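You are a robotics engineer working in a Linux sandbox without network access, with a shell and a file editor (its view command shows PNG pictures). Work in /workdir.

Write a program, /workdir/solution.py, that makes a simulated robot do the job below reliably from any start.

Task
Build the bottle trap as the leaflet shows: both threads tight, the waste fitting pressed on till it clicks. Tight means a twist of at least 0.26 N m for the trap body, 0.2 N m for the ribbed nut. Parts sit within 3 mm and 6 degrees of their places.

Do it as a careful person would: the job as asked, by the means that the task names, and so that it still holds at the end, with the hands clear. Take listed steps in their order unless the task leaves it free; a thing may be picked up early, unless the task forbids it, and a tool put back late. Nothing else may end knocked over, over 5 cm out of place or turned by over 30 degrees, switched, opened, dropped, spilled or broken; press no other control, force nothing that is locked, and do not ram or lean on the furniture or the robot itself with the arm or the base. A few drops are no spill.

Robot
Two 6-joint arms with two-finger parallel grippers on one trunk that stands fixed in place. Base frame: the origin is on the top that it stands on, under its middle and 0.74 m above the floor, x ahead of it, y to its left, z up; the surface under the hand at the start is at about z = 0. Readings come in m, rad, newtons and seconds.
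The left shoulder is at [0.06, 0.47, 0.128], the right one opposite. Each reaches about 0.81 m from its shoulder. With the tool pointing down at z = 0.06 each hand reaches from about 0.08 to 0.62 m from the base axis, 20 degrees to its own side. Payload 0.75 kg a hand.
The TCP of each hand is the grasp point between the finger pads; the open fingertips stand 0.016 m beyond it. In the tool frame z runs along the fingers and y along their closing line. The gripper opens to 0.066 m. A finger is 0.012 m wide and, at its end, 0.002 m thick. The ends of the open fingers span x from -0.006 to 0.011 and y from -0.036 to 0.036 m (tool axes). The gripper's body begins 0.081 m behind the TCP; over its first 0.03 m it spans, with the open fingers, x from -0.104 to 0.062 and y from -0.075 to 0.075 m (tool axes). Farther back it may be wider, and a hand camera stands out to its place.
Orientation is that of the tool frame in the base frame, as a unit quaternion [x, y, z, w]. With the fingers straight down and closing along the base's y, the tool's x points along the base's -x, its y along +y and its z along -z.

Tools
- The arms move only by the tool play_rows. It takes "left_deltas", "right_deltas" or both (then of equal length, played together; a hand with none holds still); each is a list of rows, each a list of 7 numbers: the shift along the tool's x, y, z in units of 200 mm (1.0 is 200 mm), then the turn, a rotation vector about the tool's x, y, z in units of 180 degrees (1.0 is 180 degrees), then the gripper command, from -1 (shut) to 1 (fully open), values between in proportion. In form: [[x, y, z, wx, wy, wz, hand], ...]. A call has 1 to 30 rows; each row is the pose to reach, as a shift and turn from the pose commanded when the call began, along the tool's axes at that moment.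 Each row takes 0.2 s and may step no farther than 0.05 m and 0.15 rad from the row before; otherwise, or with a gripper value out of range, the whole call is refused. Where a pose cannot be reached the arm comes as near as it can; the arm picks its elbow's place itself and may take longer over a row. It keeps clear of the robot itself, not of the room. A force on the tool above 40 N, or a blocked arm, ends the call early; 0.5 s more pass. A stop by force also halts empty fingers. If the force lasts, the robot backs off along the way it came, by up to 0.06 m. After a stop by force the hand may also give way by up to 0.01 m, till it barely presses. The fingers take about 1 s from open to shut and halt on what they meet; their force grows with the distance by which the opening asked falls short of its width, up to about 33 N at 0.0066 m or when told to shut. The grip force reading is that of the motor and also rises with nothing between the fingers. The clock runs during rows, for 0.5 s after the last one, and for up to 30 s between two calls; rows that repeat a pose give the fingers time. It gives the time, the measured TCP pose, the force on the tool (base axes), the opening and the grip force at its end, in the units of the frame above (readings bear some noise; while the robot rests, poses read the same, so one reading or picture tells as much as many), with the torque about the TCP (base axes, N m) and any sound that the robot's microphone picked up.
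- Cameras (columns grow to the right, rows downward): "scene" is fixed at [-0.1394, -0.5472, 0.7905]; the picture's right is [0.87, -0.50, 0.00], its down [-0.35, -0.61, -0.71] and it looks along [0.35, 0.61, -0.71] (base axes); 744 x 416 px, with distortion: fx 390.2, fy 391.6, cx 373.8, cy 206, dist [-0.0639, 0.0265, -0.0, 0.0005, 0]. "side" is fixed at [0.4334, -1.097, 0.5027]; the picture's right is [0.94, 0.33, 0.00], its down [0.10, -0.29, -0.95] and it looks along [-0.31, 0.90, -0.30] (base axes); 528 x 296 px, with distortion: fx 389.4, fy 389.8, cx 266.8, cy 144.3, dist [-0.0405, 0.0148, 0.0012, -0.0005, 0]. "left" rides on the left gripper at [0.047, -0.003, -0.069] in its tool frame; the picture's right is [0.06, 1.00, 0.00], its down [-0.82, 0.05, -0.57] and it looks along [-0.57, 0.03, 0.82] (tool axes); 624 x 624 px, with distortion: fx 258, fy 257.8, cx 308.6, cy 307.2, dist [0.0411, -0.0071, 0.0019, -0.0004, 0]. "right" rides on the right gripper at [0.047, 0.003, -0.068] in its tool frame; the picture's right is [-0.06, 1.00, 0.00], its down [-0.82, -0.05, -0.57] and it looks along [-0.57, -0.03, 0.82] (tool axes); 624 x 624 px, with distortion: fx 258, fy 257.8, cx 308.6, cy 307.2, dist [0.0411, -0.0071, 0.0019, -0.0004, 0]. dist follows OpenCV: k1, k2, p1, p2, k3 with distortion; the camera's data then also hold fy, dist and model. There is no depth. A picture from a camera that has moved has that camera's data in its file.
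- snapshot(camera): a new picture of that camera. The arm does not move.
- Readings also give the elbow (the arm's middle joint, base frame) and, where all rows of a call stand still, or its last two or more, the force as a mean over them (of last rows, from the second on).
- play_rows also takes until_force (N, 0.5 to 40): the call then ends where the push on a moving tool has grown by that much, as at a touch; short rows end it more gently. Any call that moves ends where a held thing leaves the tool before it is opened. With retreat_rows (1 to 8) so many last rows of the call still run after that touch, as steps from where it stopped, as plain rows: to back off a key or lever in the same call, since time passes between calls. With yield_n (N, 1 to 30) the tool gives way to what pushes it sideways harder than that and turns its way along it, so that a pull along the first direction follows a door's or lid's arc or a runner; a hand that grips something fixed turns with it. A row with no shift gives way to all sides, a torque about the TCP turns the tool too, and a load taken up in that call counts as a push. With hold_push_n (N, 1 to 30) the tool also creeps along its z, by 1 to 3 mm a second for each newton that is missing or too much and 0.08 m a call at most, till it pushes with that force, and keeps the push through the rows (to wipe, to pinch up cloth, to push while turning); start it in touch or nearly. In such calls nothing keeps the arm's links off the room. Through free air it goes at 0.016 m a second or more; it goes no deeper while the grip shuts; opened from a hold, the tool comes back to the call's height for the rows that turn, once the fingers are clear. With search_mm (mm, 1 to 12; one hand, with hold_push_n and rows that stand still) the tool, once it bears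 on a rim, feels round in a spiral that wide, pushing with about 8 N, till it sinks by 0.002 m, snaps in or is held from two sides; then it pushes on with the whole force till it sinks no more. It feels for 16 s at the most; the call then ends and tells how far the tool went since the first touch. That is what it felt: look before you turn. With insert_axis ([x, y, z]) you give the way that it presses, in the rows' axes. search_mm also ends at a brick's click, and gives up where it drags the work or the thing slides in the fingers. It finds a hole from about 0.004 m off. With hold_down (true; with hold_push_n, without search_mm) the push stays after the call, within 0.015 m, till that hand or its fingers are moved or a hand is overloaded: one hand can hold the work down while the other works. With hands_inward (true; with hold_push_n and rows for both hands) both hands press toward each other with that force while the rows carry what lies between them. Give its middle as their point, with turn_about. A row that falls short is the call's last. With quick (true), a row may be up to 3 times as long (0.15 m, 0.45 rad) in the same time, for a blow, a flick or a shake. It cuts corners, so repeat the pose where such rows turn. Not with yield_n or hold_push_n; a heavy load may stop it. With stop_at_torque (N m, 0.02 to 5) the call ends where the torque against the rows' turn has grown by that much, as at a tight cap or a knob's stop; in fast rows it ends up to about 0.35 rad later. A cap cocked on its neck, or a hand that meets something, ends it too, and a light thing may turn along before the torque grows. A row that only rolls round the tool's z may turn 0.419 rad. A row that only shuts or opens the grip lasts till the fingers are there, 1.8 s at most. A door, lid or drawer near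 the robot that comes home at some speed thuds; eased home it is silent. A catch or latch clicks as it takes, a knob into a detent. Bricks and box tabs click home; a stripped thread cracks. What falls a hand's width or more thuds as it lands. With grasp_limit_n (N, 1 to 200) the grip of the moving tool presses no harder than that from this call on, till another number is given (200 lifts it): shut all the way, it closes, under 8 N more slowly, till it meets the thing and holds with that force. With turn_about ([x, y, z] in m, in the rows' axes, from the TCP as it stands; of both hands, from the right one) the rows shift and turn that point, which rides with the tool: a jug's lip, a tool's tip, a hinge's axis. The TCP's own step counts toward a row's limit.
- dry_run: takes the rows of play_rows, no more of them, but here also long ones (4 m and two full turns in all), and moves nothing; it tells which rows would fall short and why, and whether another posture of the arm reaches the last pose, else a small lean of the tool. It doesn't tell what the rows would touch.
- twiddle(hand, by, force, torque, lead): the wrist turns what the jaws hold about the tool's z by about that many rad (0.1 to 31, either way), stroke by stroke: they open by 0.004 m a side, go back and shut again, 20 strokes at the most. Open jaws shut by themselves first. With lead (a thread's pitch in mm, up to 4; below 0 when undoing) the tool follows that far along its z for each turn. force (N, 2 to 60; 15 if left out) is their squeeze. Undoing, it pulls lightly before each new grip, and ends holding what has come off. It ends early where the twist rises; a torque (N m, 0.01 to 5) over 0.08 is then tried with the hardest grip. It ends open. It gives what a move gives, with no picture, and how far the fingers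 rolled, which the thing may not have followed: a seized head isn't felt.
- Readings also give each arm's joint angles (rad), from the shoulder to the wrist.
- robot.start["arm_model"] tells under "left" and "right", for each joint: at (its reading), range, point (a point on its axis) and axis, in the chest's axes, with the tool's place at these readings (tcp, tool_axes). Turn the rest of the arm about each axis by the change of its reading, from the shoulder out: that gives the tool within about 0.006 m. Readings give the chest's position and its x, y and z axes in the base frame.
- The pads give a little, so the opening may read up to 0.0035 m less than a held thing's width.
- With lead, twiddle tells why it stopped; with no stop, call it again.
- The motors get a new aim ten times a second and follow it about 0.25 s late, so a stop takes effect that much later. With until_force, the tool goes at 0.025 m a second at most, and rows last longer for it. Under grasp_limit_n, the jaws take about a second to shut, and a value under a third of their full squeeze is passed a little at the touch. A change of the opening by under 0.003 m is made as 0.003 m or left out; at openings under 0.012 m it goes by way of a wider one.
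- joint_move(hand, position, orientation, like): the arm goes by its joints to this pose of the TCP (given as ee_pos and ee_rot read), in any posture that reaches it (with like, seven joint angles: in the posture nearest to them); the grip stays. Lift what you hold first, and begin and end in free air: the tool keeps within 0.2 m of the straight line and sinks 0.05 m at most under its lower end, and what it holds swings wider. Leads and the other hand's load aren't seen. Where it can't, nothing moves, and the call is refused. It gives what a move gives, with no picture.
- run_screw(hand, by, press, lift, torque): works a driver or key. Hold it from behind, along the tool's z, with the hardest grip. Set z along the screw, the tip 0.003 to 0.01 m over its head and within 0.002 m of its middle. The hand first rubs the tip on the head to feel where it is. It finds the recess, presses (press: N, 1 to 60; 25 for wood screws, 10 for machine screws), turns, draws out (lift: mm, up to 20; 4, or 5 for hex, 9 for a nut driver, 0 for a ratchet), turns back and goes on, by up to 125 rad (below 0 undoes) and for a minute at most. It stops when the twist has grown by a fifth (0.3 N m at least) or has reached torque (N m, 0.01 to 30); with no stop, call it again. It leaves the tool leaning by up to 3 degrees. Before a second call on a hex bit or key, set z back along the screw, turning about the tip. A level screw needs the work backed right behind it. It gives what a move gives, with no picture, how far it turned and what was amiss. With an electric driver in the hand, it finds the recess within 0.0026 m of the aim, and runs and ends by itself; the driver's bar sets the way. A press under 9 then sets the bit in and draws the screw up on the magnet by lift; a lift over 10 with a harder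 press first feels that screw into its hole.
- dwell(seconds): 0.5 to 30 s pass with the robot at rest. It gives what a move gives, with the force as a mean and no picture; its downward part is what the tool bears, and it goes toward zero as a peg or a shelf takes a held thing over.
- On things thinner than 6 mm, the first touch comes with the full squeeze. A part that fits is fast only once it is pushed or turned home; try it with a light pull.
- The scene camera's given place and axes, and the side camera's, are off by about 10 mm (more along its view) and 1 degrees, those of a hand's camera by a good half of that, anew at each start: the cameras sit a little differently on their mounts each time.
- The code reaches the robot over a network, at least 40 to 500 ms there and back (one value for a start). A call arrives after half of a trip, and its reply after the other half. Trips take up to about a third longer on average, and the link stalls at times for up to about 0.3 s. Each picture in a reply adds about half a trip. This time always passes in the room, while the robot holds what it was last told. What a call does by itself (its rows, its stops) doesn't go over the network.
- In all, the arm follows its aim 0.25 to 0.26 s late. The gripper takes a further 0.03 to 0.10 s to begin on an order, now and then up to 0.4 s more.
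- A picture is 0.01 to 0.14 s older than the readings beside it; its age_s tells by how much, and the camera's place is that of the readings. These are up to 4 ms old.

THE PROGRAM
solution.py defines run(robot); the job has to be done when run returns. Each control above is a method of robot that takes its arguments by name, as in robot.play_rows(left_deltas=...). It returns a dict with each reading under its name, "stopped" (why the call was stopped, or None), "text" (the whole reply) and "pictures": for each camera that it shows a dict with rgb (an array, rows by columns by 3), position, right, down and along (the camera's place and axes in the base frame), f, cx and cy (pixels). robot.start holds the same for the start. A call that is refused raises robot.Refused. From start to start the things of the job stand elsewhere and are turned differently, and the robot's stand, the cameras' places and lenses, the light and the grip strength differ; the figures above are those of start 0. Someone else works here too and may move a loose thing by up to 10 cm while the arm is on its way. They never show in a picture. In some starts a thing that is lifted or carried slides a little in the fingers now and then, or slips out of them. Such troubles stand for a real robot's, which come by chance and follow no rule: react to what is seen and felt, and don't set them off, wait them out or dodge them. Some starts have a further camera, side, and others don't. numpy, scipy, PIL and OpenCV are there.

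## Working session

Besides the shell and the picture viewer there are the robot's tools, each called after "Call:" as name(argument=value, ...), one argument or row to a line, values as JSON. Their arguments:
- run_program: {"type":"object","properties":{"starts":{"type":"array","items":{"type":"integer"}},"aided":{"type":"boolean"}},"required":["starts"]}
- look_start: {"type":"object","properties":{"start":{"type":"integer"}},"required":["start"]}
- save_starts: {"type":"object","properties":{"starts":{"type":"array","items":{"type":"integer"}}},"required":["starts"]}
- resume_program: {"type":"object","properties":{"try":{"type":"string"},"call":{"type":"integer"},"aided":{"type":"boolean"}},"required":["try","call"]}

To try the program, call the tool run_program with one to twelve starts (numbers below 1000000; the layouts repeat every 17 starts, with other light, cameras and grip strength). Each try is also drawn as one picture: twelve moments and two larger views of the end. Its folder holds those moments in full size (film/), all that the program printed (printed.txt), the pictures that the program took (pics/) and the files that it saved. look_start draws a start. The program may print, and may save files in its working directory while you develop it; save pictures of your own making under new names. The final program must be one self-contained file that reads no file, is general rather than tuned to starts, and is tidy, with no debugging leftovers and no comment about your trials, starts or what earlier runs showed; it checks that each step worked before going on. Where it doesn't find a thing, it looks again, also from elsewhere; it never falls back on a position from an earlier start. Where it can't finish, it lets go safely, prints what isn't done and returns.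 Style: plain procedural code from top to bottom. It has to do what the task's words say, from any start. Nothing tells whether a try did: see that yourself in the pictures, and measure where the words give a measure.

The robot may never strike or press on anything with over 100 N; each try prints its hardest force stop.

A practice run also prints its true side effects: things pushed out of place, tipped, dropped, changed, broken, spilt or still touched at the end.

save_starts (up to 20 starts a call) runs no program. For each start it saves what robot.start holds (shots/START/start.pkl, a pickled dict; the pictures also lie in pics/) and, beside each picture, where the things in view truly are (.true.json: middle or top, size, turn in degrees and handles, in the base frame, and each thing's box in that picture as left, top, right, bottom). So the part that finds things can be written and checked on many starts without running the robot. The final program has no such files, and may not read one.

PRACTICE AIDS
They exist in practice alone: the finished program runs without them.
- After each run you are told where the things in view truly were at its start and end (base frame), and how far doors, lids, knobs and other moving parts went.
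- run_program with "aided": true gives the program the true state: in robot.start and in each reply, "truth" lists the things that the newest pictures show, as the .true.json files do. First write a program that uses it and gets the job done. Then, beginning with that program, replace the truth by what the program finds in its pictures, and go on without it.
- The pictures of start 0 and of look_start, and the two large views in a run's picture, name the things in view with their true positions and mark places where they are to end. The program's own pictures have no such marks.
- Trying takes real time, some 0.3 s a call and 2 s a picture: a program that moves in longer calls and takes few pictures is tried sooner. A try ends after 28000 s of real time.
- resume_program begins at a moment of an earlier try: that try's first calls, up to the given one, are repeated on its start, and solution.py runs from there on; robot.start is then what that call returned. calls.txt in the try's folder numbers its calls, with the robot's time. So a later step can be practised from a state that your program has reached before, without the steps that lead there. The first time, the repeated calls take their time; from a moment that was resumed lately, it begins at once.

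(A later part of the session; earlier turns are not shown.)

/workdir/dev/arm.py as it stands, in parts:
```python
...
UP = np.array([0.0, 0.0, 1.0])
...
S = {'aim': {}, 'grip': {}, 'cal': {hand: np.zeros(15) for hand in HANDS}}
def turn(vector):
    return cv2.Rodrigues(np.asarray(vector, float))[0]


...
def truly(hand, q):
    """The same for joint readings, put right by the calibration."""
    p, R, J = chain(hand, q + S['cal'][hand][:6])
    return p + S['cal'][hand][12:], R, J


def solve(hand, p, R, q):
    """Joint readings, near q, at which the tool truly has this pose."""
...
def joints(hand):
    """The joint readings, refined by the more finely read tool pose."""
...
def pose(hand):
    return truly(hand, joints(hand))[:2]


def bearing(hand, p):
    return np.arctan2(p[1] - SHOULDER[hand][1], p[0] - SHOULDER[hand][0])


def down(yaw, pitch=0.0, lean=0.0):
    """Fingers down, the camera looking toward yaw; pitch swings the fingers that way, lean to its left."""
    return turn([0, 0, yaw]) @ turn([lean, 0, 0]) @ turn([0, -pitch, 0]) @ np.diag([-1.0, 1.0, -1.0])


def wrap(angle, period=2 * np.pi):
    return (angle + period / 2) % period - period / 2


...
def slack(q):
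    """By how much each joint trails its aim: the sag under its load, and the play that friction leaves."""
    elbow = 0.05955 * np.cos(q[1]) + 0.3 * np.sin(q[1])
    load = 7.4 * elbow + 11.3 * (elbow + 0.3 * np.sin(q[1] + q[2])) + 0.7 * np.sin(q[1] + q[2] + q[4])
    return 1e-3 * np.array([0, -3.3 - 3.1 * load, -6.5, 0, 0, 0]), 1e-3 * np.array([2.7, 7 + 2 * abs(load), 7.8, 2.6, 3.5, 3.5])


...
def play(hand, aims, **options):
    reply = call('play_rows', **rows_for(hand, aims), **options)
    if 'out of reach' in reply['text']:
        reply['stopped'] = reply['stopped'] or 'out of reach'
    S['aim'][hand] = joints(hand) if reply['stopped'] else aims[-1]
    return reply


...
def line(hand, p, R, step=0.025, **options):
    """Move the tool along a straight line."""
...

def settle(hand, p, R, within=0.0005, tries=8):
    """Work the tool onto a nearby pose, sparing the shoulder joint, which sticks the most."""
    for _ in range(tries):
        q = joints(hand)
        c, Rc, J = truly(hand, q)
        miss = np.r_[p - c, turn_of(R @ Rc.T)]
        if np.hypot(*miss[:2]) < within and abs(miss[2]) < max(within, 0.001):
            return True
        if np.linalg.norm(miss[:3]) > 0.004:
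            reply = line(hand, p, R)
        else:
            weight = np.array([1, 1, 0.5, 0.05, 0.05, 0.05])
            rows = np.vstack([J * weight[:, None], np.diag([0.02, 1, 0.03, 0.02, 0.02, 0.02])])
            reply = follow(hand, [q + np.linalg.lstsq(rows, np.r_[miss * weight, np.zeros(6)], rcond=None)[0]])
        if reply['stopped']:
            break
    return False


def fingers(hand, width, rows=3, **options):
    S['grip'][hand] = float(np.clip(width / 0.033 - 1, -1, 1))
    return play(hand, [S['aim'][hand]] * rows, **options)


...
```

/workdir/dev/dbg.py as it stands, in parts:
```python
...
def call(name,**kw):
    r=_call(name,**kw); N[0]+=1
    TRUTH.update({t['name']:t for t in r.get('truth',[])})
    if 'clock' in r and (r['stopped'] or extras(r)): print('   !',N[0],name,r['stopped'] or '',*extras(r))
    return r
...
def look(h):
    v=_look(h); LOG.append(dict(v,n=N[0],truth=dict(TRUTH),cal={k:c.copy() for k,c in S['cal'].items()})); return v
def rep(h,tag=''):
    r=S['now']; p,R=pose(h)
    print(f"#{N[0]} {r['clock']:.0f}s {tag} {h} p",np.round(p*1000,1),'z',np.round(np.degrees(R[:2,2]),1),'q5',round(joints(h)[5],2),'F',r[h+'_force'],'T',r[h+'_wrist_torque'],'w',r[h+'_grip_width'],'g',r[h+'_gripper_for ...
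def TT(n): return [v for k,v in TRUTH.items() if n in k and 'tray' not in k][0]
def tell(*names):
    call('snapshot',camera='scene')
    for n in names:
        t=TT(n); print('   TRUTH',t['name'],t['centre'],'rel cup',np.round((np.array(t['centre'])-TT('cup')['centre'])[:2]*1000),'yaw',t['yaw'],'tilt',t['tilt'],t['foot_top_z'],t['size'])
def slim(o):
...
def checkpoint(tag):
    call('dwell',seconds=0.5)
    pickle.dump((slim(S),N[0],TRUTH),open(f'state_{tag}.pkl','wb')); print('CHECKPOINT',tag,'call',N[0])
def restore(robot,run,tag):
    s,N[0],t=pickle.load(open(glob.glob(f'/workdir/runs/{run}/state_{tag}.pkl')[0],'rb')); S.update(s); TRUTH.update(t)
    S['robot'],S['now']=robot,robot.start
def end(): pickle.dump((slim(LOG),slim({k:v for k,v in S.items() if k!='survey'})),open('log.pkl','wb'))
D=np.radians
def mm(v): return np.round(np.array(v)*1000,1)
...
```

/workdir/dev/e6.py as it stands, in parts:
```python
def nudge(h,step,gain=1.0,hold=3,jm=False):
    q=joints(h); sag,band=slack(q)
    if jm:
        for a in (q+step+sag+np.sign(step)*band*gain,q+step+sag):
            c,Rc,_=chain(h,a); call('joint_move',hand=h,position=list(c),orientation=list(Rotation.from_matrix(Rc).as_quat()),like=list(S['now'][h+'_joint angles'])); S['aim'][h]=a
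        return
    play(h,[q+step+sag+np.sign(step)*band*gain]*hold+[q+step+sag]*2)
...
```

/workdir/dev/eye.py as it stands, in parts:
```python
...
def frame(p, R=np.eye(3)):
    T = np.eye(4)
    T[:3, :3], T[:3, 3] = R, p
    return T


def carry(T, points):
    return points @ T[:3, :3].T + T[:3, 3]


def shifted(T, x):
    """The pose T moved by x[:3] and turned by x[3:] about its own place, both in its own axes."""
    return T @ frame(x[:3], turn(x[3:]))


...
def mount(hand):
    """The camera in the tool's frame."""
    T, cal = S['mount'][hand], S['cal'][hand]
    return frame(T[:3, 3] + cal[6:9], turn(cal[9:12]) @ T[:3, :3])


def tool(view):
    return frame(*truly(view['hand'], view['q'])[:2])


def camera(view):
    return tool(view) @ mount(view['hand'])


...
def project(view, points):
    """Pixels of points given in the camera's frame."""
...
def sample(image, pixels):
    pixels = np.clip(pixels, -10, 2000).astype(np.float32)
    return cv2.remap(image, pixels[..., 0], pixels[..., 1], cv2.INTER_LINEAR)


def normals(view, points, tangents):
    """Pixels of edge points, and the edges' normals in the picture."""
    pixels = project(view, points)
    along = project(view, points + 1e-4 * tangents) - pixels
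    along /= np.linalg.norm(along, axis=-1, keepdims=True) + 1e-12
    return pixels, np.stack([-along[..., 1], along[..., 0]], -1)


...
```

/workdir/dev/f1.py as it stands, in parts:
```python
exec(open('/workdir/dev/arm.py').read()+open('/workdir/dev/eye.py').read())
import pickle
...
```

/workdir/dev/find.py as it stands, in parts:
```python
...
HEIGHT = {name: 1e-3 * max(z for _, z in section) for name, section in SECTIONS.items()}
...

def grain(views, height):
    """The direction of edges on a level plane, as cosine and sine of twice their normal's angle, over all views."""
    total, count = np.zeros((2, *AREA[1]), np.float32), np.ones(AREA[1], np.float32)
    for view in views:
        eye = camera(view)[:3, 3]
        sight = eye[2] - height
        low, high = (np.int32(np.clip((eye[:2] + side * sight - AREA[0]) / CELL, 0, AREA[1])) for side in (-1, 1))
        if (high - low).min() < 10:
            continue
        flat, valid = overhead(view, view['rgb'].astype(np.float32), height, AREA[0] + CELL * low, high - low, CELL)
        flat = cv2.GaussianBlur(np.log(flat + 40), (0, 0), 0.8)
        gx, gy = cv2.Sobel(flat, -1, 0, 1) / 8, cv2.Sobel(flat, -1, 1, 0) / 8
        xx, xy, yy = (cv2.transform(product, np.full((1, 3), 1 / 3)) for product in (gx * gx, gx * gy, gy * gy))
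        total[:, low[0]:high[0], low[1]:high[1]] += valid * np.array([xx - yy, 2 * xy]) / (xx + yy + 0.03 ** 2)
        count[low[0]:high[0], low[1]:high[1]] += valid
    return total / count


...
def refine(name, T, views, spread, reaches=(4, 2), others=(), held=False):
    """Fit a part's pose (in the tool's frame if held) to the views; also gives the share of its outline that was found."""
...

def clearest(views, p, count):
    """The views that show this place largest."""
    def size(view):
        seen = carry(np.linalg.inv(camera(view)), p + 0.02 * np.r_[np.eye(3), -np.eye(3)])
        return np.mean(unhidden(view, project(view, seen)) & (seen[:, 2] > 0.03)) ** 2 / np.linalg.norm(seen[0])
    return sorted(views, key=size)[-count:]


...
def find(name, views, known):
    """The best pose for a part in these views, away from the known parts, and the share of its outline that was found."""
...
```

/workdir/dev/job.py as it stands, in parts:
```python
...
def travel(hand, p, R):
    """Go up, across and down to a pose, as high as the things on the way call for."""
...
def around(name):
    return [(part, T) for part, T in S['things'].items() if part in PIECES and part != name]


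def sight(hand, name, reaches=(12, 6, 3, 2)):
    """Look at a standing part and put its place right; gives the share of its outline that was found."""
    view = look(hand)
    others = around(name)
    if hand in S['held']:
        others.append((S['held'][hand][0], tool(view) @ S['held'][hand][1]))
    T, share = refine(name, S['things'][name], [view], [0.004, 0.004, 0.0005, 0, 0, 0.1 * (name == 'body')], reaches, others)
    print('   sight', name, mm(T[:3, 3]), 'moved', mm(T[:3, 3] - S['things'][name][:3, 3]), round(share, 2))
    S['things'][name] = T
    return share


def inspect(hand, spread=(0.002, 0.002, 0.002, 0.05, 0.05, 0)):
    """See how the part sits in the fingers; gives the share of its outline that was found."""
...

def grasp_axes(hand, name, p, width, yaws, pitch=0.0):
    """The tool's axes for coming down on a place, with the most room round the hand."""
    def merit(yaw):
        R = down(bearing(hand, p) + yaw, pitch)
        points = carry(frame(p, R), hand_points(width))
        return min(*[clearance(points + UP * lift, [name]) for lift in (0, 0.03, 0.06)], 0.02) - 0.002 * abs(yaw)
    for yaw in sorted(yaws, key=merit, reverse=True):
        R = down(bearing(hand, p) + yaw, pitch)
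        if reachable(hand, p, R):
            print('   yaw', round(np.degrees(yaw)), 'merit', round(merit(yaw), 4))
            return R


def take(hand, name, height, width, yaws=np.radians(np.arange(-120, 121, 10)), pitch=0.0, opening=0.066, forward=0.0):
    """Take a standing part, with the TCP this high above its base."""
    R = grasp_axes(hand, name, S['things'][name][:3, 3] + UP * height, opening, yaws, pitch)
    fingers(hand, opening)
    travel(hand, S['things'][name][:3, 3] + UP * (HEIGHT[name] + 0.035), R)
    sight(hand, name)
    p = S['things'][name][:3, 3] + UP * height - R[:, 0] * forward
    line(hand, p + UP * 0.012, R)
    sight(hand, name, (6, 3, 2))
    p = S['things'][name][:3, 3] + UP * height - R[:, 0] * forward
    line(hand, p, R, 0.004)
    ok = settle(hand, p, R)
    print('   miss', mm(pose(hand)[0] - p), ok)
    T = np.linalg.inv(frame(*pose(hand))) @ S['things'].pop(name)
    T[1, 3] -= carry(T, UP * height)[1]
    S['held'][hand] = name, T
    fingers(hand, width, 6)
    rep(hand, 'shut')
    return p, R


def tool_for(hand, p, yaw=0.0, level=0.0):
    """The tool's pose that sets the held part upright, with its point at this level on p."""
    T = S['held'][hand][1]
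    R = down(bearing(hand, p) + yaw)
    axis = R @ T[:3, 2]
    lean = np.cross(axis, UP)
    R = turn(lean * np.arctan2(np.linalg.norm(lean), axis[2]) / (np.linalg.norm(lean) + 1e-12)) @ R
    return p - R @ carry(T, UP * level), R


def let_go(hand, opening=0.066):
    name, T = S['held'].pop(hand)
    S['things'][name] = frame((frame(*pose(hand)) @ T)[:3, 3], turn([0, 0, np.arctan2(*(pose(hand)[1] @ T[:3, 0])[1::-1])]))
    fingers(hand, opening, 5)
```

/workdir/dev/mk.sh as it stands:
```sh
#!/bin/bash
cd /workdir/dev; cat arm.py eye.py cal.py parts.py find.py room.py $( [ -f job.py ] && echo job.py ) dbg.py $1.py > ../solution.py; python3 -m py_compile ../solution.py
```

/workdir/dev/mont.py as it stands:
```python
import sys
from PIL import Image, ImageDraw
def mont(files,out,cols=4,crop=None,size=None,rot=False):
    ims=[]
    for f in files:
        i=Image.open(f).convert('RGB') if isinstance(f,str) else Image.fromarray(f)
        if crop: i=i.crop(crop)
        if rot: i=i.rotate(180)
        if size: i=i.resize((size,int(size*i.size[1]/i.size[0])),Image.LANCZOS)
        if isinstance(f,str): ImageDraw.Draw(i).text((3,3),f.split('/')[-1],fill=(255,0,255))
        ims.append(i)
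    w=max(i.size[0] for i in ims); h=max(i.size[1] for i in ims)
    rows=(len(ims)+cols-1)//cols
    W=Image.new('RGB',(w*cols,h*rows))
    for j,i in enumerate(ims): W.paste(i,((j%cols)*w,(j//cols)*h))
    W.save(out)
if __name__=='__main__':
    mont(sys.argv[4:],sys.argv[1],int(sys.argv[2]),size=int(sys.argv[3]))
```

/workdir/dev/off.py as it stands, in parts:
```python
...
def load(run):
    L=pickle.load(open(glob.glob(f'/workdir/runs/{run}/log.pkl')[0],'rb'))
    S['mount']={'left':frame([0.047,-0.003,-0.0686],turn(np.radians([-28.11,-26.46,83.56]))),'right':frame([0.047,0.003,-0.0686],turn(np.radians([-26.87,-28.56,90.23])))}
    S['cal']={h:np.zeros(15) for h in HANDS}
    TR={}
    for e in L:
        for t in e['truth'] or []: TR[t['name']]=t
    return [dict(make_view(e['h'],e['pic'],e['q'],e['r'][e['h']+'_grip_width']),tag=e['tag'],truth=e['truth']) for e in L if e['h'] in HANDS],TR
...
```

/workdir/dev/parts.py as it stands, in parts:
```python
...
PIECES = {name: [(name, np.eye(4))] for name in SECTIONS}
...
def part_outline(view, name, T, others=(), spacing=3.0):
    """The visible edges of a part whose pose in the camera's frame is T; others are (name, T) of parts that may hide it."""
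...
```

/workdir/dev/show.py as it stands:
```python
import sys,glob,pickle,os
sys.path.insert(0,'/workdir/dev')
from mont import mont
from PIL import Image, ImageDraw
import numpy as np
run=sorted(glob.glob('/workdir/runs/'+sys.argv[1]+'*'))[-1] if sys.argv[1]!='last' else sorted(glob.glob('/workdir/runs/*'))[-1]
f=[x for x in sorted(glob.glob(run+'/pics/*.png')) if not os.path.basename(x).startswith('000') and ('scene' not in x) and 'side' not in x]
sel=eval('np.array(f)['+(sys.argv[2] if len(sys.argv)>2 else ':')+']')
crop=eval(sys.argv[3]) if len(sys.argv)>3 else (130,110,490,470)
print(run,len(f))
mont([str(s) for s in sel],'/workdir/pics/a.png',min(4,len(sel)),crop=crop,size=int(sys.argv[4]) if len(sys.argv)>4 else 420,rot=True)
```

```bash
cd /workdir; python3 - <<'E'
import pickle,numpy as np
for jm,s,d in sorted(pickle.load(open('/workdir/runs/023_start5/r.pkl','rb')),key=lambda r:r[0]): print(jm,*np.round(s[[1,3,4]]*1000,1),'|',*np.round(d*1000,1))
E
```

```text
0 0.0 -2.2 -15.9 | -0.3 0.1 2.1 -3.5 -14.1 0.0
0 0.0 1.9 -4.4 | 0.5 -0.1 0.5 7.2 -1.5 0.1
0 0.0 -6.5 -3.6 | 0.0 -0.4 0.8 -7.2 -1.6 -0.3
0 0.0 0.0 -3.0 | -0.1 0.1 -1.5 0.2 1.3 -0.0
0 0.0 0.0 -2.4 | -0.3 -0.4 -6.1 0.0 1.5 0.3
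0 12.0 0.0 0.0 | 0.2 14.1 -0.4 0.2 -0.7 0.0
0 0.0 -2.0 5.8 | 0.1 0.1 0.0 -3.4 9.3 0.4
0 0.0 0.0 -3.6 | 0.0 -0.1 -0.3 -0.5 -7.5 -0.2
0 0.0 1.6 4.4 | -0.1 -0.3 0.3 2.1 0.3 -0.1
0 0.0 0.0 3.7 | 0.3 -0.7 0.4 -0.1 1.7 0.1
0 0.0 0.0 1.5 | 0.1 -0.3 1.7 0.1 0.1 0.0
0 12.0 0.0 0.0 | 0.3 8.3 2.8 0.1 -1.9 -0.3
0 0.0 -3.1 0.0 | 0.6 0.3 -0.3 -4.0 3.6 0.3
0 0.0 0.0 -4.4 | -0.0 0.2 -0.1 0.0 -7.4 0.3
0 0.0 0.0 3.1 | -0.1 -0.4 0.4 -0.1 7.7 -0.3
0 0.0 0.0 -5.1 | 0.7 -0.3 -0.1 -1.4 -2.0 -0.1
0 0.0 0.0 -2.9 | -0.0 -0.4 -0.8 -0.3 -0.4 0.0
0 12.0 0.0 0.0 | 0.3 10.7 -2.0 -0.1 0.8 0.1
0 0.0 -5.6 -1.7 | -0.2 -0.1 1.1 -7.3 -2.6 -0.4
0 0.0 2.3 0.0 | -0.1 -0.1 0.5 -0.1 -0.5 -0.0
0 0.0 2.7 0.0 | 0.0 -0.4 1.2 0.0 -0.5 0.0
0 0.0 2.6 -1.5 | 0.1 0.1 -1.3 0.0 0.2 0.0
0 0.0 2.2 0.0 | -0.0 -0.2 -0.3 -0.0 -0.0 -0.0
0 12.0 0.0 0.0 | -0.4 8.3 3.9 -2.2 -3.7 -0.0
1 0.0 1.2 -8.1 | 0.1 0.2 0.7 2.9 -9.5 -0.1
1 0.0 -1.9 0.0 | -0.4 0.1 -1.2 -3.1 2.3 0.0
1 0.0 2.1 0.0 | -0.1 -0.7 0.6 0.7 -1.0 -0.0
1 0.0 1.6 0.0 | 0.2 -0.4 -0.1 0.0 -0.3 0.0
1 0.0 1.2 0.0 | 0.5 -0.4 -0.2 0.2 1.0 0.1
1 12.0 0.0 0.0 | 0.0 10.2 0.2 0.4 -0.9 -0.0
1 0.0 9.5 -5.3 | 0.0 -0.2 -0.5 7.4 -0.3 0.1
1 0.0 2.0 -4.4 | 0.1 -0.5 -0.9 0.0 0.1 0.0
1 0.0 1.7 -3.4 | 0.1 -0.4 -0.7 0.2 -0.4 -0.3
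1 0.0 1.4 -2.2 | 0.2 0.7 -1.9 0.1 -0.0 0.0
1 0.0 0.0 0.0 | 0.4 -0.5 -0.4 -0.1 -0.1 0.1
1 12.0 0.0 0.0 | -0.5 10.7 -1.1 1.3 0.8 0.2
1 0.0 0.0 0.0 | -0.6 0.0 0.0 1.6 -0.0 0.4
1 0.0 0.0 0.0 | -0.0 0.2 -1.3 -0.0 0.6 -0.0
1 0.0 0.0 0.0 | 0.1 -0.9 0.0 0.3 -0.1 0.0
1 0.0 0.0 0.0 | -0.1 -0.1 -0.3 0.3 0.1 -0.0
1 0.0 0.0 0.0 | 0.1 -0.4 -0.2 0.1 0.1 0.0
1 12.0 0.0 0.0 | 0.2 10.7 -0.4 0.5 -0.7 0.0
1 0.0 -4.3 0.0 | -0.2 1.1 -1.1 -3.0 1.6 0.1
1 0.0 0.0 0.0 | 0.1 -0.6 -0.8 0.0 0.8 0.0
1 0.0 0.0 0.0 | 0.1 -0.3 -0.1 0.1 0.1 0.0
1 0.0 -1.5 0.0 | -0.2 -0.6 0.4 -0.1 -1.6 -0.0
1 0.0 0.0 1.6 | -0.2 -0.1 -0.1 0.7 0.1 -0.1
1 12.0 0.0 0.0 | 0.3 10.5 -0.3 0.3 1.4 0.0
```

```bash
cd /workdir; python3 - <<'E'
s=open('dev/arm.py').read()
a=s.index("def settle("); b=s.index("def fingers(")
s=s[:a]+'''def nudge(hand, step):
    """Move only the joints that step names, and leave all of them at ease."""
    q = joints(hand)
    sag, band = slack(q)
    rows = int(abs(step[1]) / 0.006) + 1
    push = [q + step * k / rows + sag + np.sign(step) * band for k in range(1, rows + 1)]
    return play(hand, push + push[-1:] * 2 + [q + step + sag] * 2)


def placed(hand, point):
    """Where a point of the tool's frame is, and how it moves with each joint."""
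    p, R, J = truly(hand, joints(hand))
    return p + R @ point, J[:3] + np.cross(J[3:].T, R @ point).T


def settle(hand, point, goal, gap=0.0, within=0.0005, tries=10):
    """Work a point of the tool's frame to where the shoulder alone would lower it by gap onto the goal.

    The wrist does the fine work, since the other joints stick.
    """
    for _ in range(tries):
        p, J = placed(hand, point)
        drop, *wrist = np.linalg.solve(J[:, [1, 3, 4]], goal - p)
        aside, high = np.linalg.norm(J[:2, 3:5] @ wrist), -J[2, 1] * drop - gap
        if aside < within and abs(high) < max(0.0008, gap / 3):
            return True
        if aside > 0.004:
            reply = line(hand, pose(hand)[0] + goal - p + J[:, 1] * gap / J[2, 1], pose(hand)[1])
        else:
            step = np.array([0, -high / J[2, 1] * (abs(high) >= max(0.0008, gap / 3)), 0, *wrist, 0])
            step[3:5] *= np.abs(step[3:5]) * 0.2 > within / 2
            reply = nudge(hand, step)
        if reply['stopped']:
            break
    return False


def sink(hand, depth):
    """Lower the tool by the shoulder alone, which keeps its line best."""
    return nudge(hand, np.array([0, -depth / placed(hand, np.zeros(3))[1][2, 1], 0, 0, 0, 0]))


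'''+s[b:]
open('dev/arm.py','w').write(s)
s=open('dev/job.py').read()
a=s.index("def take("); b=s.index("def tool_for(")
s=s[:a]+'''def take(hand, name, height, width=0.0, yaws=np.radians(np.arange(-120, 121, 10)), pitch=0.0, opening=0.066, aside=0.0, forward=0.0):
    """Take a standing part, with the TCP this high above its base."""
    R = grasp_axes(hand, name, S['things'][name][:3, 3] + UP * height, opening, yaws, pitch)
    point = np.array([forward, aside, 0.0])
    fingers(hand, 0.066)
    travel(hand, S['things'][name][:3, 3] + UP * (HEIGHT[name] + 0.035), R)
    sight(hand, name)
    line(hand, S['things'][name][:3, 3] + UP * (max(height, HEIGHT[name] + 0.016) + 0.008) - R @ point, R)
    sight(hand, name, (6, 3, 2))
    if opening < 0.066:
        fingers(hand, opening, 6)
    goal = S['things'][name][:3, 3] + UP * height
    p = goal - R @ point
    line(hand, p, R, 0.004)
    ok = settle(hand, point, goal, within=0.0007)
    print('   miss', mm(placed(hand, point)[0] - goal), ok)
    T = np.linalg.inv(frame(*pose(hand))) @ S['things'].pop(name)
    T[1, 3] += aside - carry(T, UP * height)[1]
    S['held'][hand] = name, T
    fingers(hand, width, 6)
    rep(hand, 'shut')
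    return p, R


'''+s[b:]
s=s.replace('''def tool_for(hand, p, yaw=0.0, level=0.0):
    """The tool's pose that sets the held part upright, with its point at this level on p."""
    T = S['held'][hand][1]
    R = down(bearing(hand, p) + yaw)
    axis = R @ T[:3, 2]
    lean = np.cross(axis, UP)
    R = turn(lean * np.arctan2(np.linalg.norm(lean), axis[2]) / (np.linalg.norm(lean) + 1e-12)) @ R
    return p - R @ carry(T, UP * level), R''','''def tool_for(hand, p, yaw=0.0, lean=0.0):
    """The tool's pose that stands the held part on p, upright but for a lean toward the tool's side."""
    T = S['held'][hand][1]
    R = down(bearing(hand, p) + yaw)
    axis = R @ T[:3, 2]
    pivot = np.cross(axis, UP)
    R = turn(R[:, 0] * lean) @ turn(pivot / np.sinc(np.arccos(min(axis[2], 1)) / np.pi)) @ R
    return p - R @ T[:3, 3], R''')
open('dev/job.py','w').write(s)
E
cat > dev/e5.py <<'E'
def run(robot):
  try:
    restore(robot,'016_start5','cup')
    h='left'; sight(h,'cup')
    tray=S['things'][h]; T=S['things']['ring']
    a=np.arctan2(tray[1,1],tray[0,1])-bearing(h,T[:3,3])
    p,R=take(h,'ring',0.0165,0,[wrap(a+k*np.pi+d) for k in (0,1) for d in D([-20,-10,0,10,20])],opening=0.018,aside=-0.0266,forward=0.003)
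    line(h,p+UP*0.03,R,0.005); inspect(h); tell('ring')
    travel(h,*tool_for(h,S['things']['cup'][:3,3]+UP*0.065)); inspect(h); sight(h,'cup')
    checkpoint('over')
  finally: end()
E
dev/mk.sh e5
```

```text
(no output)
```

Call:
resume_program(
  try="016_start5",
  call=129,
  aided=true,
)

```text
start 5: the program ran to its end; ended at 358 s after 26 calls; force stops 0; side effects: trap seal is still touched; picture: runs/024_start5/film.png
truly, at the start (base frame, m): sediment cup middle [0.101, 0.011, 0.024], turned -77.0 degrees; sealing ring middle [0.04, 0.226, 0.014], turned -84.0 degrees; dip tube middle [0.213, 0.241, 0.067], turned -133.0 degrees; rubber washer middle [0.084, -0.204, 0.015], turned -75.0 degrees; waste strainer middle [0.248, -0.213, 0.021], turned -100.0 degrees; trap body middle [0.132, 0.262, 0.043], turned -84.0 degrees; ribbed nut middle [0.123, -0.297, 0.017], turned -86.0 degrees; waste fitting middle [0.158, -0.183, 0.027], turned 138.0 degrees; trap leaflet middle [0.482, 0.052, 0.133], turned -77.0 degrees; trap parts tray middle [0.11, 0.233, 0.009], turned -84.0 degrees; waste parts tray middle [0.163, -0.229, 0.007], turned -75.0 degrees
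truly, at the end (base frame, m): sediment cup middle [0.147, 0.0, 0.024], turned -21.0 degrees; sealing ring middle [0.148, -0.002, 0.066], turned -151.0 degrees; dip tube middle [0.213, 0.241, 0.067], turned -133.0 degrees; rubber washer middle [0.084, -0.204, 0.015], turned -75.0 degrees; waste strainer middle [0.248, -0.213, 0.021], turned -100.0 degrees; trap body middle [0.132, 0.262, 0.043], turned -84.0 degrees; ribbed nut middle [0.123, -0.297, 0.017], turned -86.0 degrees; waste fitting middle [0.158, -0.183, 0.027], turned 138.0 degrees; waste parts tray middle [0.163, -0.229, 0.007], turned -75.0 degrees; trap parts tray middle [0.11, 0.233, 0.009], turned -84.0 degrees; trap leaflet middle [0.482, 0.052, 0.133], turned -77.0 degrees
   sight cup [144.2  -2.7   0.3] moved [0.1 0.6 0. ] 0.41
   yaw 81 merit 0.0172
   sight ring [ 38.6 226.8  11.9] moved [ 0.4  0.4 -0.1] 0.82
   sight ring [ 38.6 226.6  11.9] moved [-0.  -0.2  0. ] 0.81
   miss [ 0.2 -0.5  0.8] True
#143 340s shut left p [ 48.3 250.9  29.4] z [-0.2 -0.1] q5 -1.43 F [-1.5, 2.5, 1.1] T [0.35, -0.05, -0.03] w 0.0027 g 33.6
   held ring [  4.4 -25.7  16.6] tilt [-0.2 -0.3] moved [ 1.1  0.9 -0.6] 0.75
   TRUTH sealing ring [0.039, 0.224, 0.046] rel cup [-108.  224.] yaw -86.0 tilt 0 [0.044, 0.048] [0.057, 0.057, 0.004]
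   held ring [  4.4 -25.8  16.9] tilt [-0.1 -0. ] moved [-0.  -0.1  0.3] 0.68
   sight cup [144.8  -2.1   0.4] moved [0.6 0.7 0. ] 0.4
CHECKPOINT over call 155
```

```bash
cd /workdir; python3 - <<'E'
s=open('dev/find.py').read()
s=s.replace('''def grain(views, height):
    """The direction of edges on a level plane, as cosine and sine of twice their normal's angle, over all views."""''','''def directions(image, faint):
    """The direction of edges, as cosine and sine of twice their normal's angle, fading where they are faint."""
    flat = cv2.GaussianBlur(np.log(np.float32(image) + 40), (0, 0), 0.8)
    gx, gy = cv2.Sobel(flat, -1, 1, 0) / 8, cv2.Sobel(flat, -1, 0, 1) / 8
    xx, xy, yy = (cv2.transform(product, np.full((1, 3), 1 / 3)) for product in (gx * gx, gx * gy, gy * gy))
    return np.dstack([xx - yy, 2 * xy]) / (xx + yy + faint ** 2)[..., None]


def grain(views, height):
    """The direction of edges on a level plane, over all views."""''')
a=s.index("        flat = cv2.GaussianBlur(np.log(flat + 40)"); b=s.index("        count[low[0]")
s=s[:a]+"        total[:, low[0]:high[0], low[1]:high[1]] += valid * directions(flat.transpose(1, 0, 2), 0.03).T\n"+s[b:]
s=s.replace('''def clearest(''','''def locate(name, guesses, view, span, spread, others=(), held=False):
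    """Like refine for one view, but first scanning round each guess by this span along the part's axes."""
    eye = np.linalg.inv(mount(view['hand']) if held else camera(view))
    near = [(part, np.linalg.inv(camera(view)) @ where) for part, where in others]
    field = cv2.GaussianBlur(directions(view['rgb'], 0.015), (0, 0), 0.8)
    steps = np.array(np.meshgrid(*[np.arange(-size, size + 1e-6, 0.0008) for size in span])).reshape(3, -1).T
    starts = []
    for T in guesses:
        _, points, tangents, _ = part_outline(view, name, eye @ T, near, 7.0)
        if len(points) < 10:
            continue
        nx, ny = normals(view, carry(eye @ T, points), tangents @ (eye @ T)[:3, :3].T)[1].T
        match = np.einsum('spc,pc->s', sample(field, project(view, carry(eye @ T, points + steps[:, None]))),
                          np.c_[nx * nx - ny * ny, 2 * nx * ny]) / (len(points) + 10)
        for _ in range(3):
            step = steps[match.argmax()]
            starts.append((match.max(), shifted(T, np.r_[step, 0, 0, 0])))
            match[np.linalg.norm(steps - step, axis=1) < 0.002] = -1
    fits = [refine(name, T, [view], spread, (3, 2, 2), others, held) for _, T in sorted(starts, key=lambda start: -start[0])[:4]]
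    return max(fits, key=lambda result: result[1], default=(guesses[0], 0.0))


def clearest(''')
open('dev/find.py','w').write(s)
s=open('dev/job.py').read()
a=s.index("def sight("); b=s.index("def grasp_axes(")
s=s[:a]+'''def sight(hand, name, span=0.008, view=None):
    """Look at a standing part and put its place right; gives the share of its outline that was found."""
    view = view or look(hand)
    others = around(name)
    if hand in S['held']:
        others.append((S['held'][hand][0], tool(view) @ S['held'][hand][1]))
    T, share = locate(name, [S['things'][name]], view, (span, span, 0), [0.002, 0.002, 0.0005, 0, 0, 0.1 * (name == 'body')], others)
    print('   sight', name, mm(T[:3, 3]), 'moved', mm(T[:3, 3] - S['things'][name][:3, 3]), round(share, 2))
    S['things'][name] = T
    return share


def inspect(hand, view=None):
    """See how the part sits in the fingers; gives the share of its outline that was found."""
    name, T = S['held'][hand]
    view = view or look(hand)
    P, share = locate(name, [T], view, (0.004, 0.004, 0.004), (0.002, 0.002, 0.002, 0.05, 0.05, 0.1 * (name == 'body')), held=True)
    print('   held', name, mm(P[:3, 3]), 'tilt', np.degrees(P[:2, 2]).round(1), 'moved', mm(P[:3, 3] - T[:3, 3]), round(share, 2))
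    S['held'][hand] = name, P
    return share


'''+s[b:]
s=s.replace("sight(hand, name, (6, 3, 2))","sight(hand, name, 0.003)")
open('dev/job.py','w').write(s)
E
cat > dev/e5.py <<'E'
def run(robot):
  try:
    restore(robot,'024_start5','over')
    h='left'; inspect(h); sight(h,'cup'); tell('ring','cup')
    top=S['things']['cup'][:3,3]+UP*0.048
    p,R=tool_for(h,top+UP*0.004); line(h,p,R,0.004)
    v=look(h); inspect(h,v); sight(h,'cup',0.003,v)
    top=S['things']['cup'][:3,3]+UP*0.048; pt=S['held'][h][1][:3,3]
    print(settle(h,pt,top,0.003,0.0004),mm(placed(h,pt)[0]-top)); look(h); tell('ring','cup')
    sink(h,placed(h,pt)[0][2]-top[2]+0.001); print(mm(placed(h,pt)[0]-top)); rep(h); look(h); tell('ring','cup')
    let_go(h,0.014); look(h); tell('ring','cup')
    p,R=tool_for.__defaults__ and pose(h); line(h,p+UP*0.02,R); fingers(h,0.066); line(h,top+UP*0.03,R); look(h); tell('ring','cup')
    checkpoint('ring')
  finally: end()
E
dev/mk.sh e5
```

```text
(no output)
```

Call:
resume_program(
  try="024_start5",
  call=155,
  aided=true,
)

```text
start 5: the program ran to its end; ended at 401 s after 31 calls; force stops 0; side effects: none; picture: runs/025_start5/film.png
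truly, at the start (base frame, m): sediment cup middle [0.101, 0.011, 0.024], turned -77.0 degrees; sealing ring middle [0.04, 0.226, 0.014], turned -84.0 degrees; dip tube middle [0.213, 0.241, 0.067], turned -133.0 degrees; rubber washer middle [0.084, -0.204, 0.015], turned -75.0 degrees; waste strainer middle [0.248, -0.213, 0.021], turned -100.0 degrees; trap body middle [0.132, 0.262, 0.043], turned -84.0 degrees; ribbed nut middle [0.123, -0.297, 0.017], turned -86.0 degrees; waste fitting middle [0.158, -0.183, 0.027], turned 138.0 degrees; trap leaflet middle [0.482, 0.052, 0.133], turned -77.0 degrees; trap parts tray middle [0.11, 0.233, 0.009], turned -84.0 degrees; waste parts tray middle [0.163, -0.229, 0.007], turned -75.0 degrees
truly, at the end (base frame, m): sediment cup middle [0.147, 0.0, 0.024], turned -21.0 degrees; sealing ring middle [0.148, 0.0, 0.038], turned -152.0 degrees; dip tube middle [0.213, 0.241, 0.067], turned -133.0 degrees; rubber washer middle [0.084, -0.204, 0.015], turned -75.0 degrees; waste strainer middle [0.248, -0.213, 0.021], turned -100.0 degrees; trap body middle [0.132, 0.262, 0.043], turned -84.0 degrees; ribbed nut middle [0.123, -0.297, 0.017], turned -86.0 degrees; waste fitting middle [0.158, -0.183, 0.027], turned 138.0 degrees; waste parts tray middle [0.163, -0.229, 0.007], turned -75.0 degrees; trap parts tray middle [0.11, 0.233, 0.009], turned -84.0 degrees; trap leaflet middle [0.482, 0.052, 0.133], turned -77.0 degrees
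   held ring [  4.3 -26.   17.4] tilt [-0.4  0.8] moved [-0.  -0.2  0.5] 0.68
   sight cup [144.9   0.1   0.9] moved [0.1 2.1 0.5] 0.69
   TRUTH sealing ring [0.148, -0.002, 0.065] rel cup [ 1. -2.] yaw -151.0 tilt 0 [0.063, 0.067] [0.057, 0.057, 0.004]
   TRUTH sediment cup [0.147, 0.0, 0.024] rel cup [0. 0.] yaw -21.0 tilt 0 [0.0, 0.048] [0.056, 0.056, 0.048]
   held ring [  4.3 -26.1  17.9] tilt [-0.5  1.3] moved [-0.  -0.1  0.4] 0.69
   sight cup [144.9  -0.    1.1] moved [ 0.1 -0.1  0.2] 0.66
True [-0.2 -0.3  3.1]
   TRUTH sealing ring [0.147, 0.0, 0.054] rel cup [0. 0.] yaw -151.0 tilt 1 [0.052, 0.057] [0.057, 0.057, 0.004]
   TRUTH sediment cup [0.147, 0.0, 0.024] rel cup [0. 0.] yaw -21.0 tilt 0 [0.0, 0.048] [0.056, 0.056, 0.048]
[-0.1  0.3 -2. ]
#172 383s  left p [171.1   0.4  65.2] z [0.6 0.7] q5 -0.02 F [1.7, -9.2, 0.3] T [0.0, -0.04, 0.01] w 0.0027 g 32.6
   TRUTH sealing ring [0.147, 0.001, 0.05] rel cup [0. 1.] yaw -151.0 tilt 0 [0.047, 0.052] [0.057, 0.057, 0.004]
   TRUTH sediment cup [0.147, 0.0, 0.024] rel cup [0. 0.] yaw -21.0 tilt 0 [0.0, 0.048] [0.056, 0.056, 0.048]
   TRUTH sealing ring [0.148, 0.0, 0.038] rel cup [1. 0.] yaw -152.0 tilt 0 [0.036, 0.04] [0.057, 0.057, 0.004]
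   TRUTH sediment cup [0.147, 0.0, 0.024] rel cup [0. 0.] yaw -21.0 tilt 0 [0.0, 0.048] [0.056, 0.056, 0.048]
   TRUTH sealing ring [0.148, 0.0, 0.038] rel cup [1. 0.] yaw -152.0 tilt 0 [0.036, 0.04] [0.057, 0.057, 0.004]
   TRUTH sediment cup [0.147, 0.0, 0.024] rel cup [0. 0.] yaw -21.0 tilt 0 [0.0, 0.048] [0.056, 0.056, 0.048]
CHECKPOINT ring call 186
```

```bash
cd /workdir; python3 dev/show.py last "-5:" "(110,120,460,470)" 480
```

```text
/workdir/runs/025_start5 7
```

View /workdir/pics/a.png

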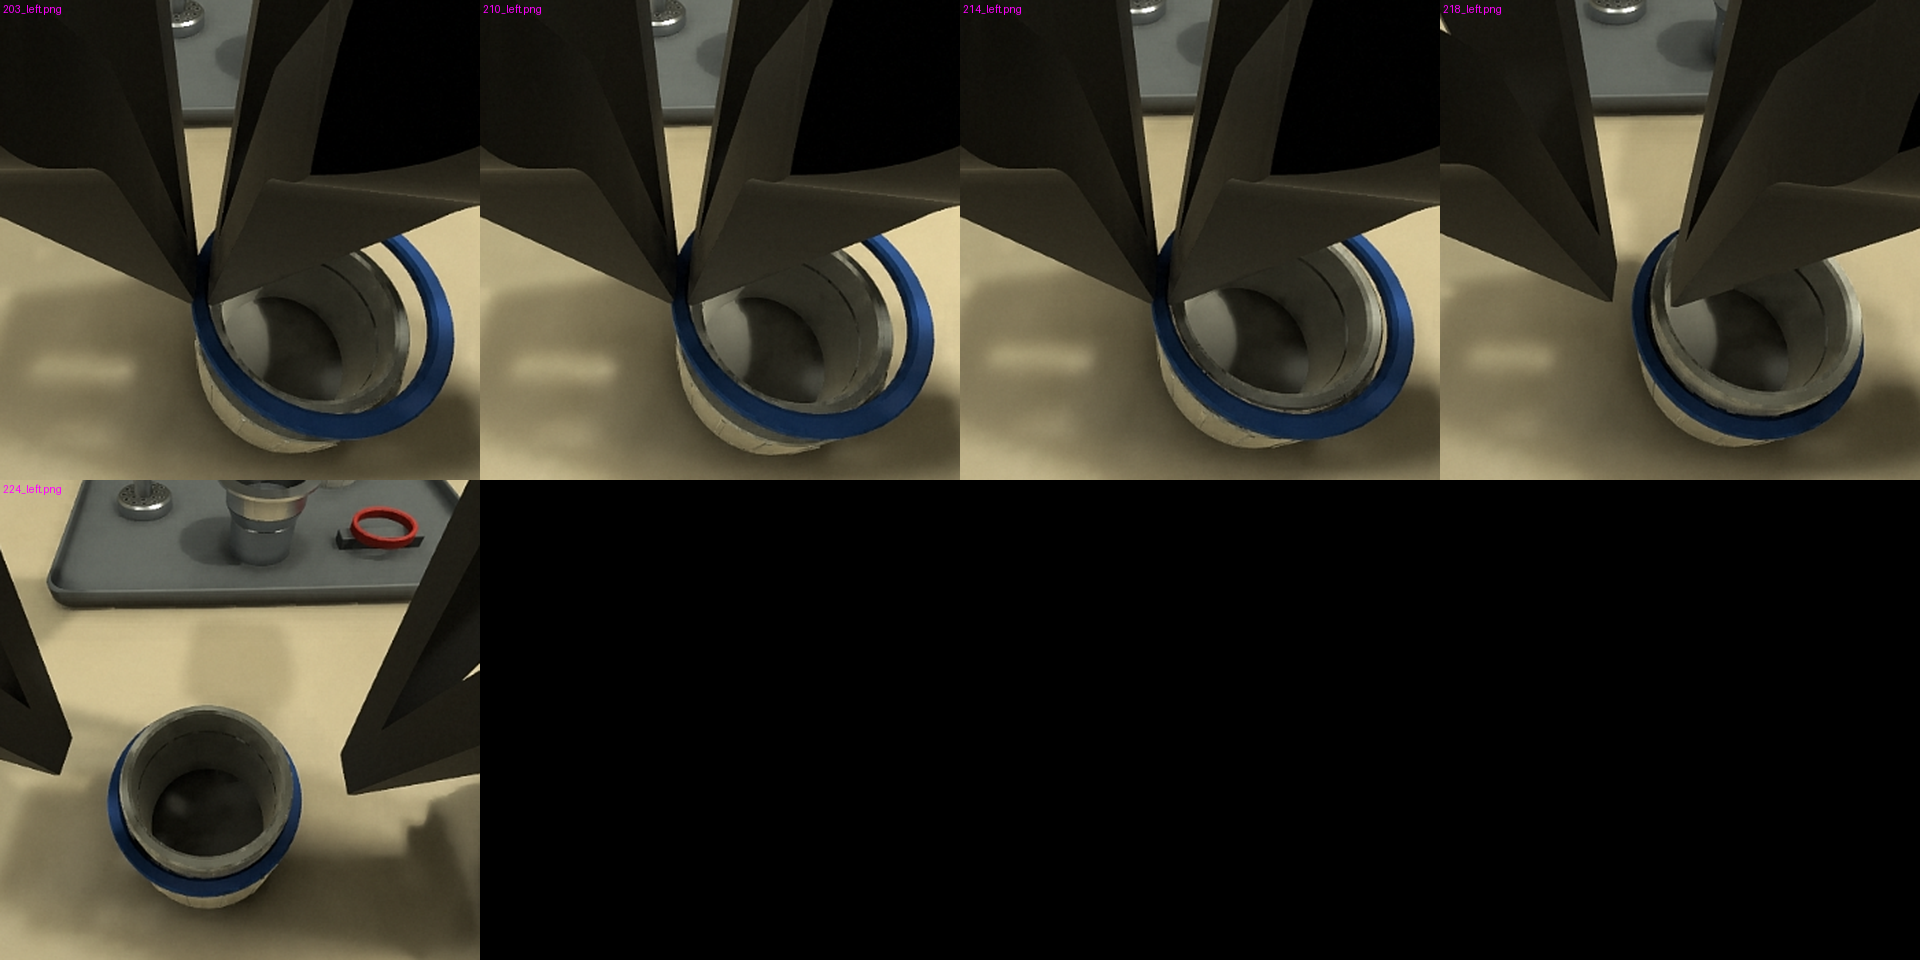

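```bash
cd /workdir; cat >> dev/job.py <<'E'


def join(name, level):
    """From now on the part counts as a piece of the stack that stands on the cup."""
    T = np.linalg.inv(S['things']['cup']) @ S['things'].pop(name)
    T = frame(UP * level, turn(UP * np.arctan2(T[1, 0], T[0, 0])))
    PIECES['cup'] = PIECES['cup'] + [(piece, T @ inner) for piece, inner in PIECES[name]]
    S['pieces'] = PIECES['cup']
E
python3 - <<'E'
s=open('/workdir/dev/dbg.py').read()
s=s.replace("    S['robot'],S['now']=robot,robot.start\n","    S['robot'],S['now']=robot,robot.start\n    PIECES['cup']=S.get('pieces',PIECES['cup'])\n")
s=s.replace("print('   TRUTH',t['name'],t['centre'],'rel cup',np.round((np.array(t['centre'])-TT('cup')['centre'])[:2]*1000),'yaw',t['yaw'],'tilt',t['tilt'],t['foot_top_z'],t['size'])","print('   TRUTH',n,t['centre'],'yaw',t['yaw'],'tilt',t['tilt'],t['foot_top_z'],{k:v for k,v in t.items() if k not in('name','centre','yaw','tilt','foot_top_z','size','box')} or '')")
open('/workdir/dev/dbg.py','w').write(s)
E
cat > dev/e5.py <<'E'
def run(robot):
  try:
    restore(robot,'025_start5','ring')
    h='left'; join('ring',0.036); sight(h,'cup')
    p,R=take(h,'body',0.081)
    line(h,p+UP*0.03,R,0.01); inspect(h); tell('body')
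    p,R=tool_for(h,S['things']['cup'][:3,3]+UP*0.062,yaw=D(80))
    travel(h,p-R[:,0]*0.045,R); v=look(h); inspect(h,v); sight(h,'cup',view=v)
    top=S['things']['cup'][:3,3]+UP*0.048; pt=S['held'][h][1][:3,3]
    line(h,*tool_for(h,top+UP*0.012,yaw=D(80)))
    line(h,*tool_for(h,top+UP*0.004,yaw=D(80)),0.004)
    print(settle(h,pt,top,0.003,0.0004),mm(placed(h,pt)[0]-top)); tell('body','cup')
    for k in range(3): sink(h,0.006); print(mm(placed(h,pt)[0]-top)); rep(h); tell('body','cup')
    checkpoint('set')
    r=call('twiddle',hand=h,by=3.0,force=20,lead=3.0); rep(h); tell('body','cup')
  finally: end()
E
dev/mk.sh e5
```

```text
(no output)
```

Call:
resume_program(
  try="025_start5",
  call=186,
  aided=true,
)

```text
start 5: the program ran to its end; ended at 481 s after 44 calls; force stops 0; side effects: none; picture: runs/026_start5/film.png
truly, at the start (base frame, m): sediment cup middle [0.101, 0.011, 0.024], turned -77.0 degrees; sealing ring middle [0.04, 0.226, 0.014], turned -84.0 degrees; dip tube middle [0.213, 0.241, 0.067], turned -133.0 degrees; rubber washer middle [0.084, -0.204, 0.015], turned -75.0 degrees; waste strainer middle [0.248, -0.213, 0.021], turned -100.0 degrees; trap body middle [0.132, 0.262, 0.043], turned -84.0 degrees; ribbed nut middle [0.123, -0.297, 0.017], turned -86.0 degrees; waste fitting middle [0.158, -0.183, 0.027], turned 138.0 degrees; trap leaflet middle [0.482, 0.052, 0.133], turned -77.0 degrees; trap parts tray middle [0.11, 0.233, 0.009], turned -84.0 degrees; waste parts tray middle [0.163, -0.229, 0.007], turned -75.0 degrees
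truly, at the end (base frame, m): sediment cup middle [0.148, -0.001, 0.024], turned 170.0 degrees; sealing ring middle [0.148, 0.0, 0.038], turned 39.0 degrees; dip tube middle [0.213, 0.241, 0.067], turned -133.0 degrees; rubber washer middle [0.084, -0.204, 0.015], turned -75.0 degrees; waste strainer middle [0.248, -0.213, 0.021], turned -100.0 degrees; trap body middle [0.135, 0.003, 0.085], turned 165.0 degrees; ribbed nut middle [0.123, -0.297, 0.017], turned -86.0 degrees; waste fitting middle [0.158, -0.183, 0.027], turned 138.0 degrees; waste parts tray middle [0.163, -0.229, 0.007], turned -75.0 degrees; trap parts tray middle [0.11, 0.233, 0.009], turned -84.0 degrees; trap leaflet middle [0.482, 0.052, 0.133], turned -77.0 degrees
   sight cup [145.1   0.3   1.2] moved [0.2 0.4 0.1] 0.77
   yaw 10 merit 0.0197
   sight body [129.3 275.2   4.9] moved [ 0.2 -0.  -0. ] 0.71
   sight body [129.1 275.2   4.8] moved [-0.2  0.  -0.1] 0.74
   miss [ 0.   0.1 -0.1] True
#199 424s shut left p [129.1 275.5  85.1] z [ 0. -0.] q5 -0.24 F [-1.2, 2.9, 5.0] T [0.07, -0.03, 0.03] w 0.0378 g 33.0
   held body [-0.1  0.2 80.4] tilt [ 0.3 -0. ] moved [-0.2  0.1 -0.5] 0.73
   TRUTH body [0.131, 0.262, 0.074] yaw -85.0 tilt 0 [0.034, 0.113] 
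   held body [-0.1  0.2 80.5] tilt [ 0.3 -0. ] moved [-0.1 -0.   0.1] 0.63
   sight cup [144.7   0.    1.3] moved [-0.5 -0.3  0.2] 0.75
False [-0.4 -0.   0.2]
   TRUTH body [0.158, -0.005, 0.088] yaw -23.0 tilt 0 [0.049, 0.127] 
   TRUTH cup [0.147, 0.0, 0.024] yaw -21.0 tilt 0 [0.0, 0.048] 
[-0.4  0.3 -2.6]
#222 464s  left p [143.8  -0.5 127.2] z [0.3 0.4] q5 -1.47 F [0.4, -4.2, 2.2] T [0.0, -0.01, 0.01] w 0.0378 g 33.2
   TRUTH body [0.159, -0.005, 0.085] yaw -23.0 tilt 1 [0.046, 0.125] 
   TRUTH cup [0.147, 0.001, 0.024] yaw -21.0 tilt 1 [0.0, 0.049] 
[-0.2  0.2 -2.7]
#224 467s  left p [144.   -0.5 127.2] z [0.3 0.4] q5 -1.47 F [0.7, -2.0, 3.9] T [0.28, 0.08, -0.01] w 0.0378 g 32.9
   TRUTH body [0.159, -0.005, 0.085] yaw -23.0 tilt 1 [0.046, 0.124] 
   TRUTH cup [0.147, 0.001, 0.024] yaw -21.0 tilt 0 [0.0, 0.049] 
[-0.1 -0.  -2.7]
#226 470s  left p [144.   -0.7 127.1] z [0.3 0.4] q5 -1.47 F [1.7, -5.6, 5.9] T [0.32, 0.08, 0.02] w 0.0378 g 32.8
   TRUTH body [0.159, -0.005, 0.085] yaw -23.0 tilt 0 [0.046, 0.124] 
   TRUTH cup [0.147, 0.0, 0.024] yaw -21.0 tilt 0 [0.0, 0.048] 
CHECKPOINT set call 228
   ! 229 twiddle  fingers rolled: 3.002 strokes: 2
#229 480s  left p [145.1  -1.1 126.8] z [0.5 0.2] q5 1.53 F [-0.6, 3.1, 1.1] T [-0.15, 0.03, 0.04] w 0.0579 g 0.1
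   TRUTH body [0.135, 0.003, 0.085] yaw 165.0 tilt 0 [0.046, 0.124] 
   TRUTH cup [0.148, -0.001, 0.024] yaw 170.0 tilt 0 [0.0, 0.048]
```

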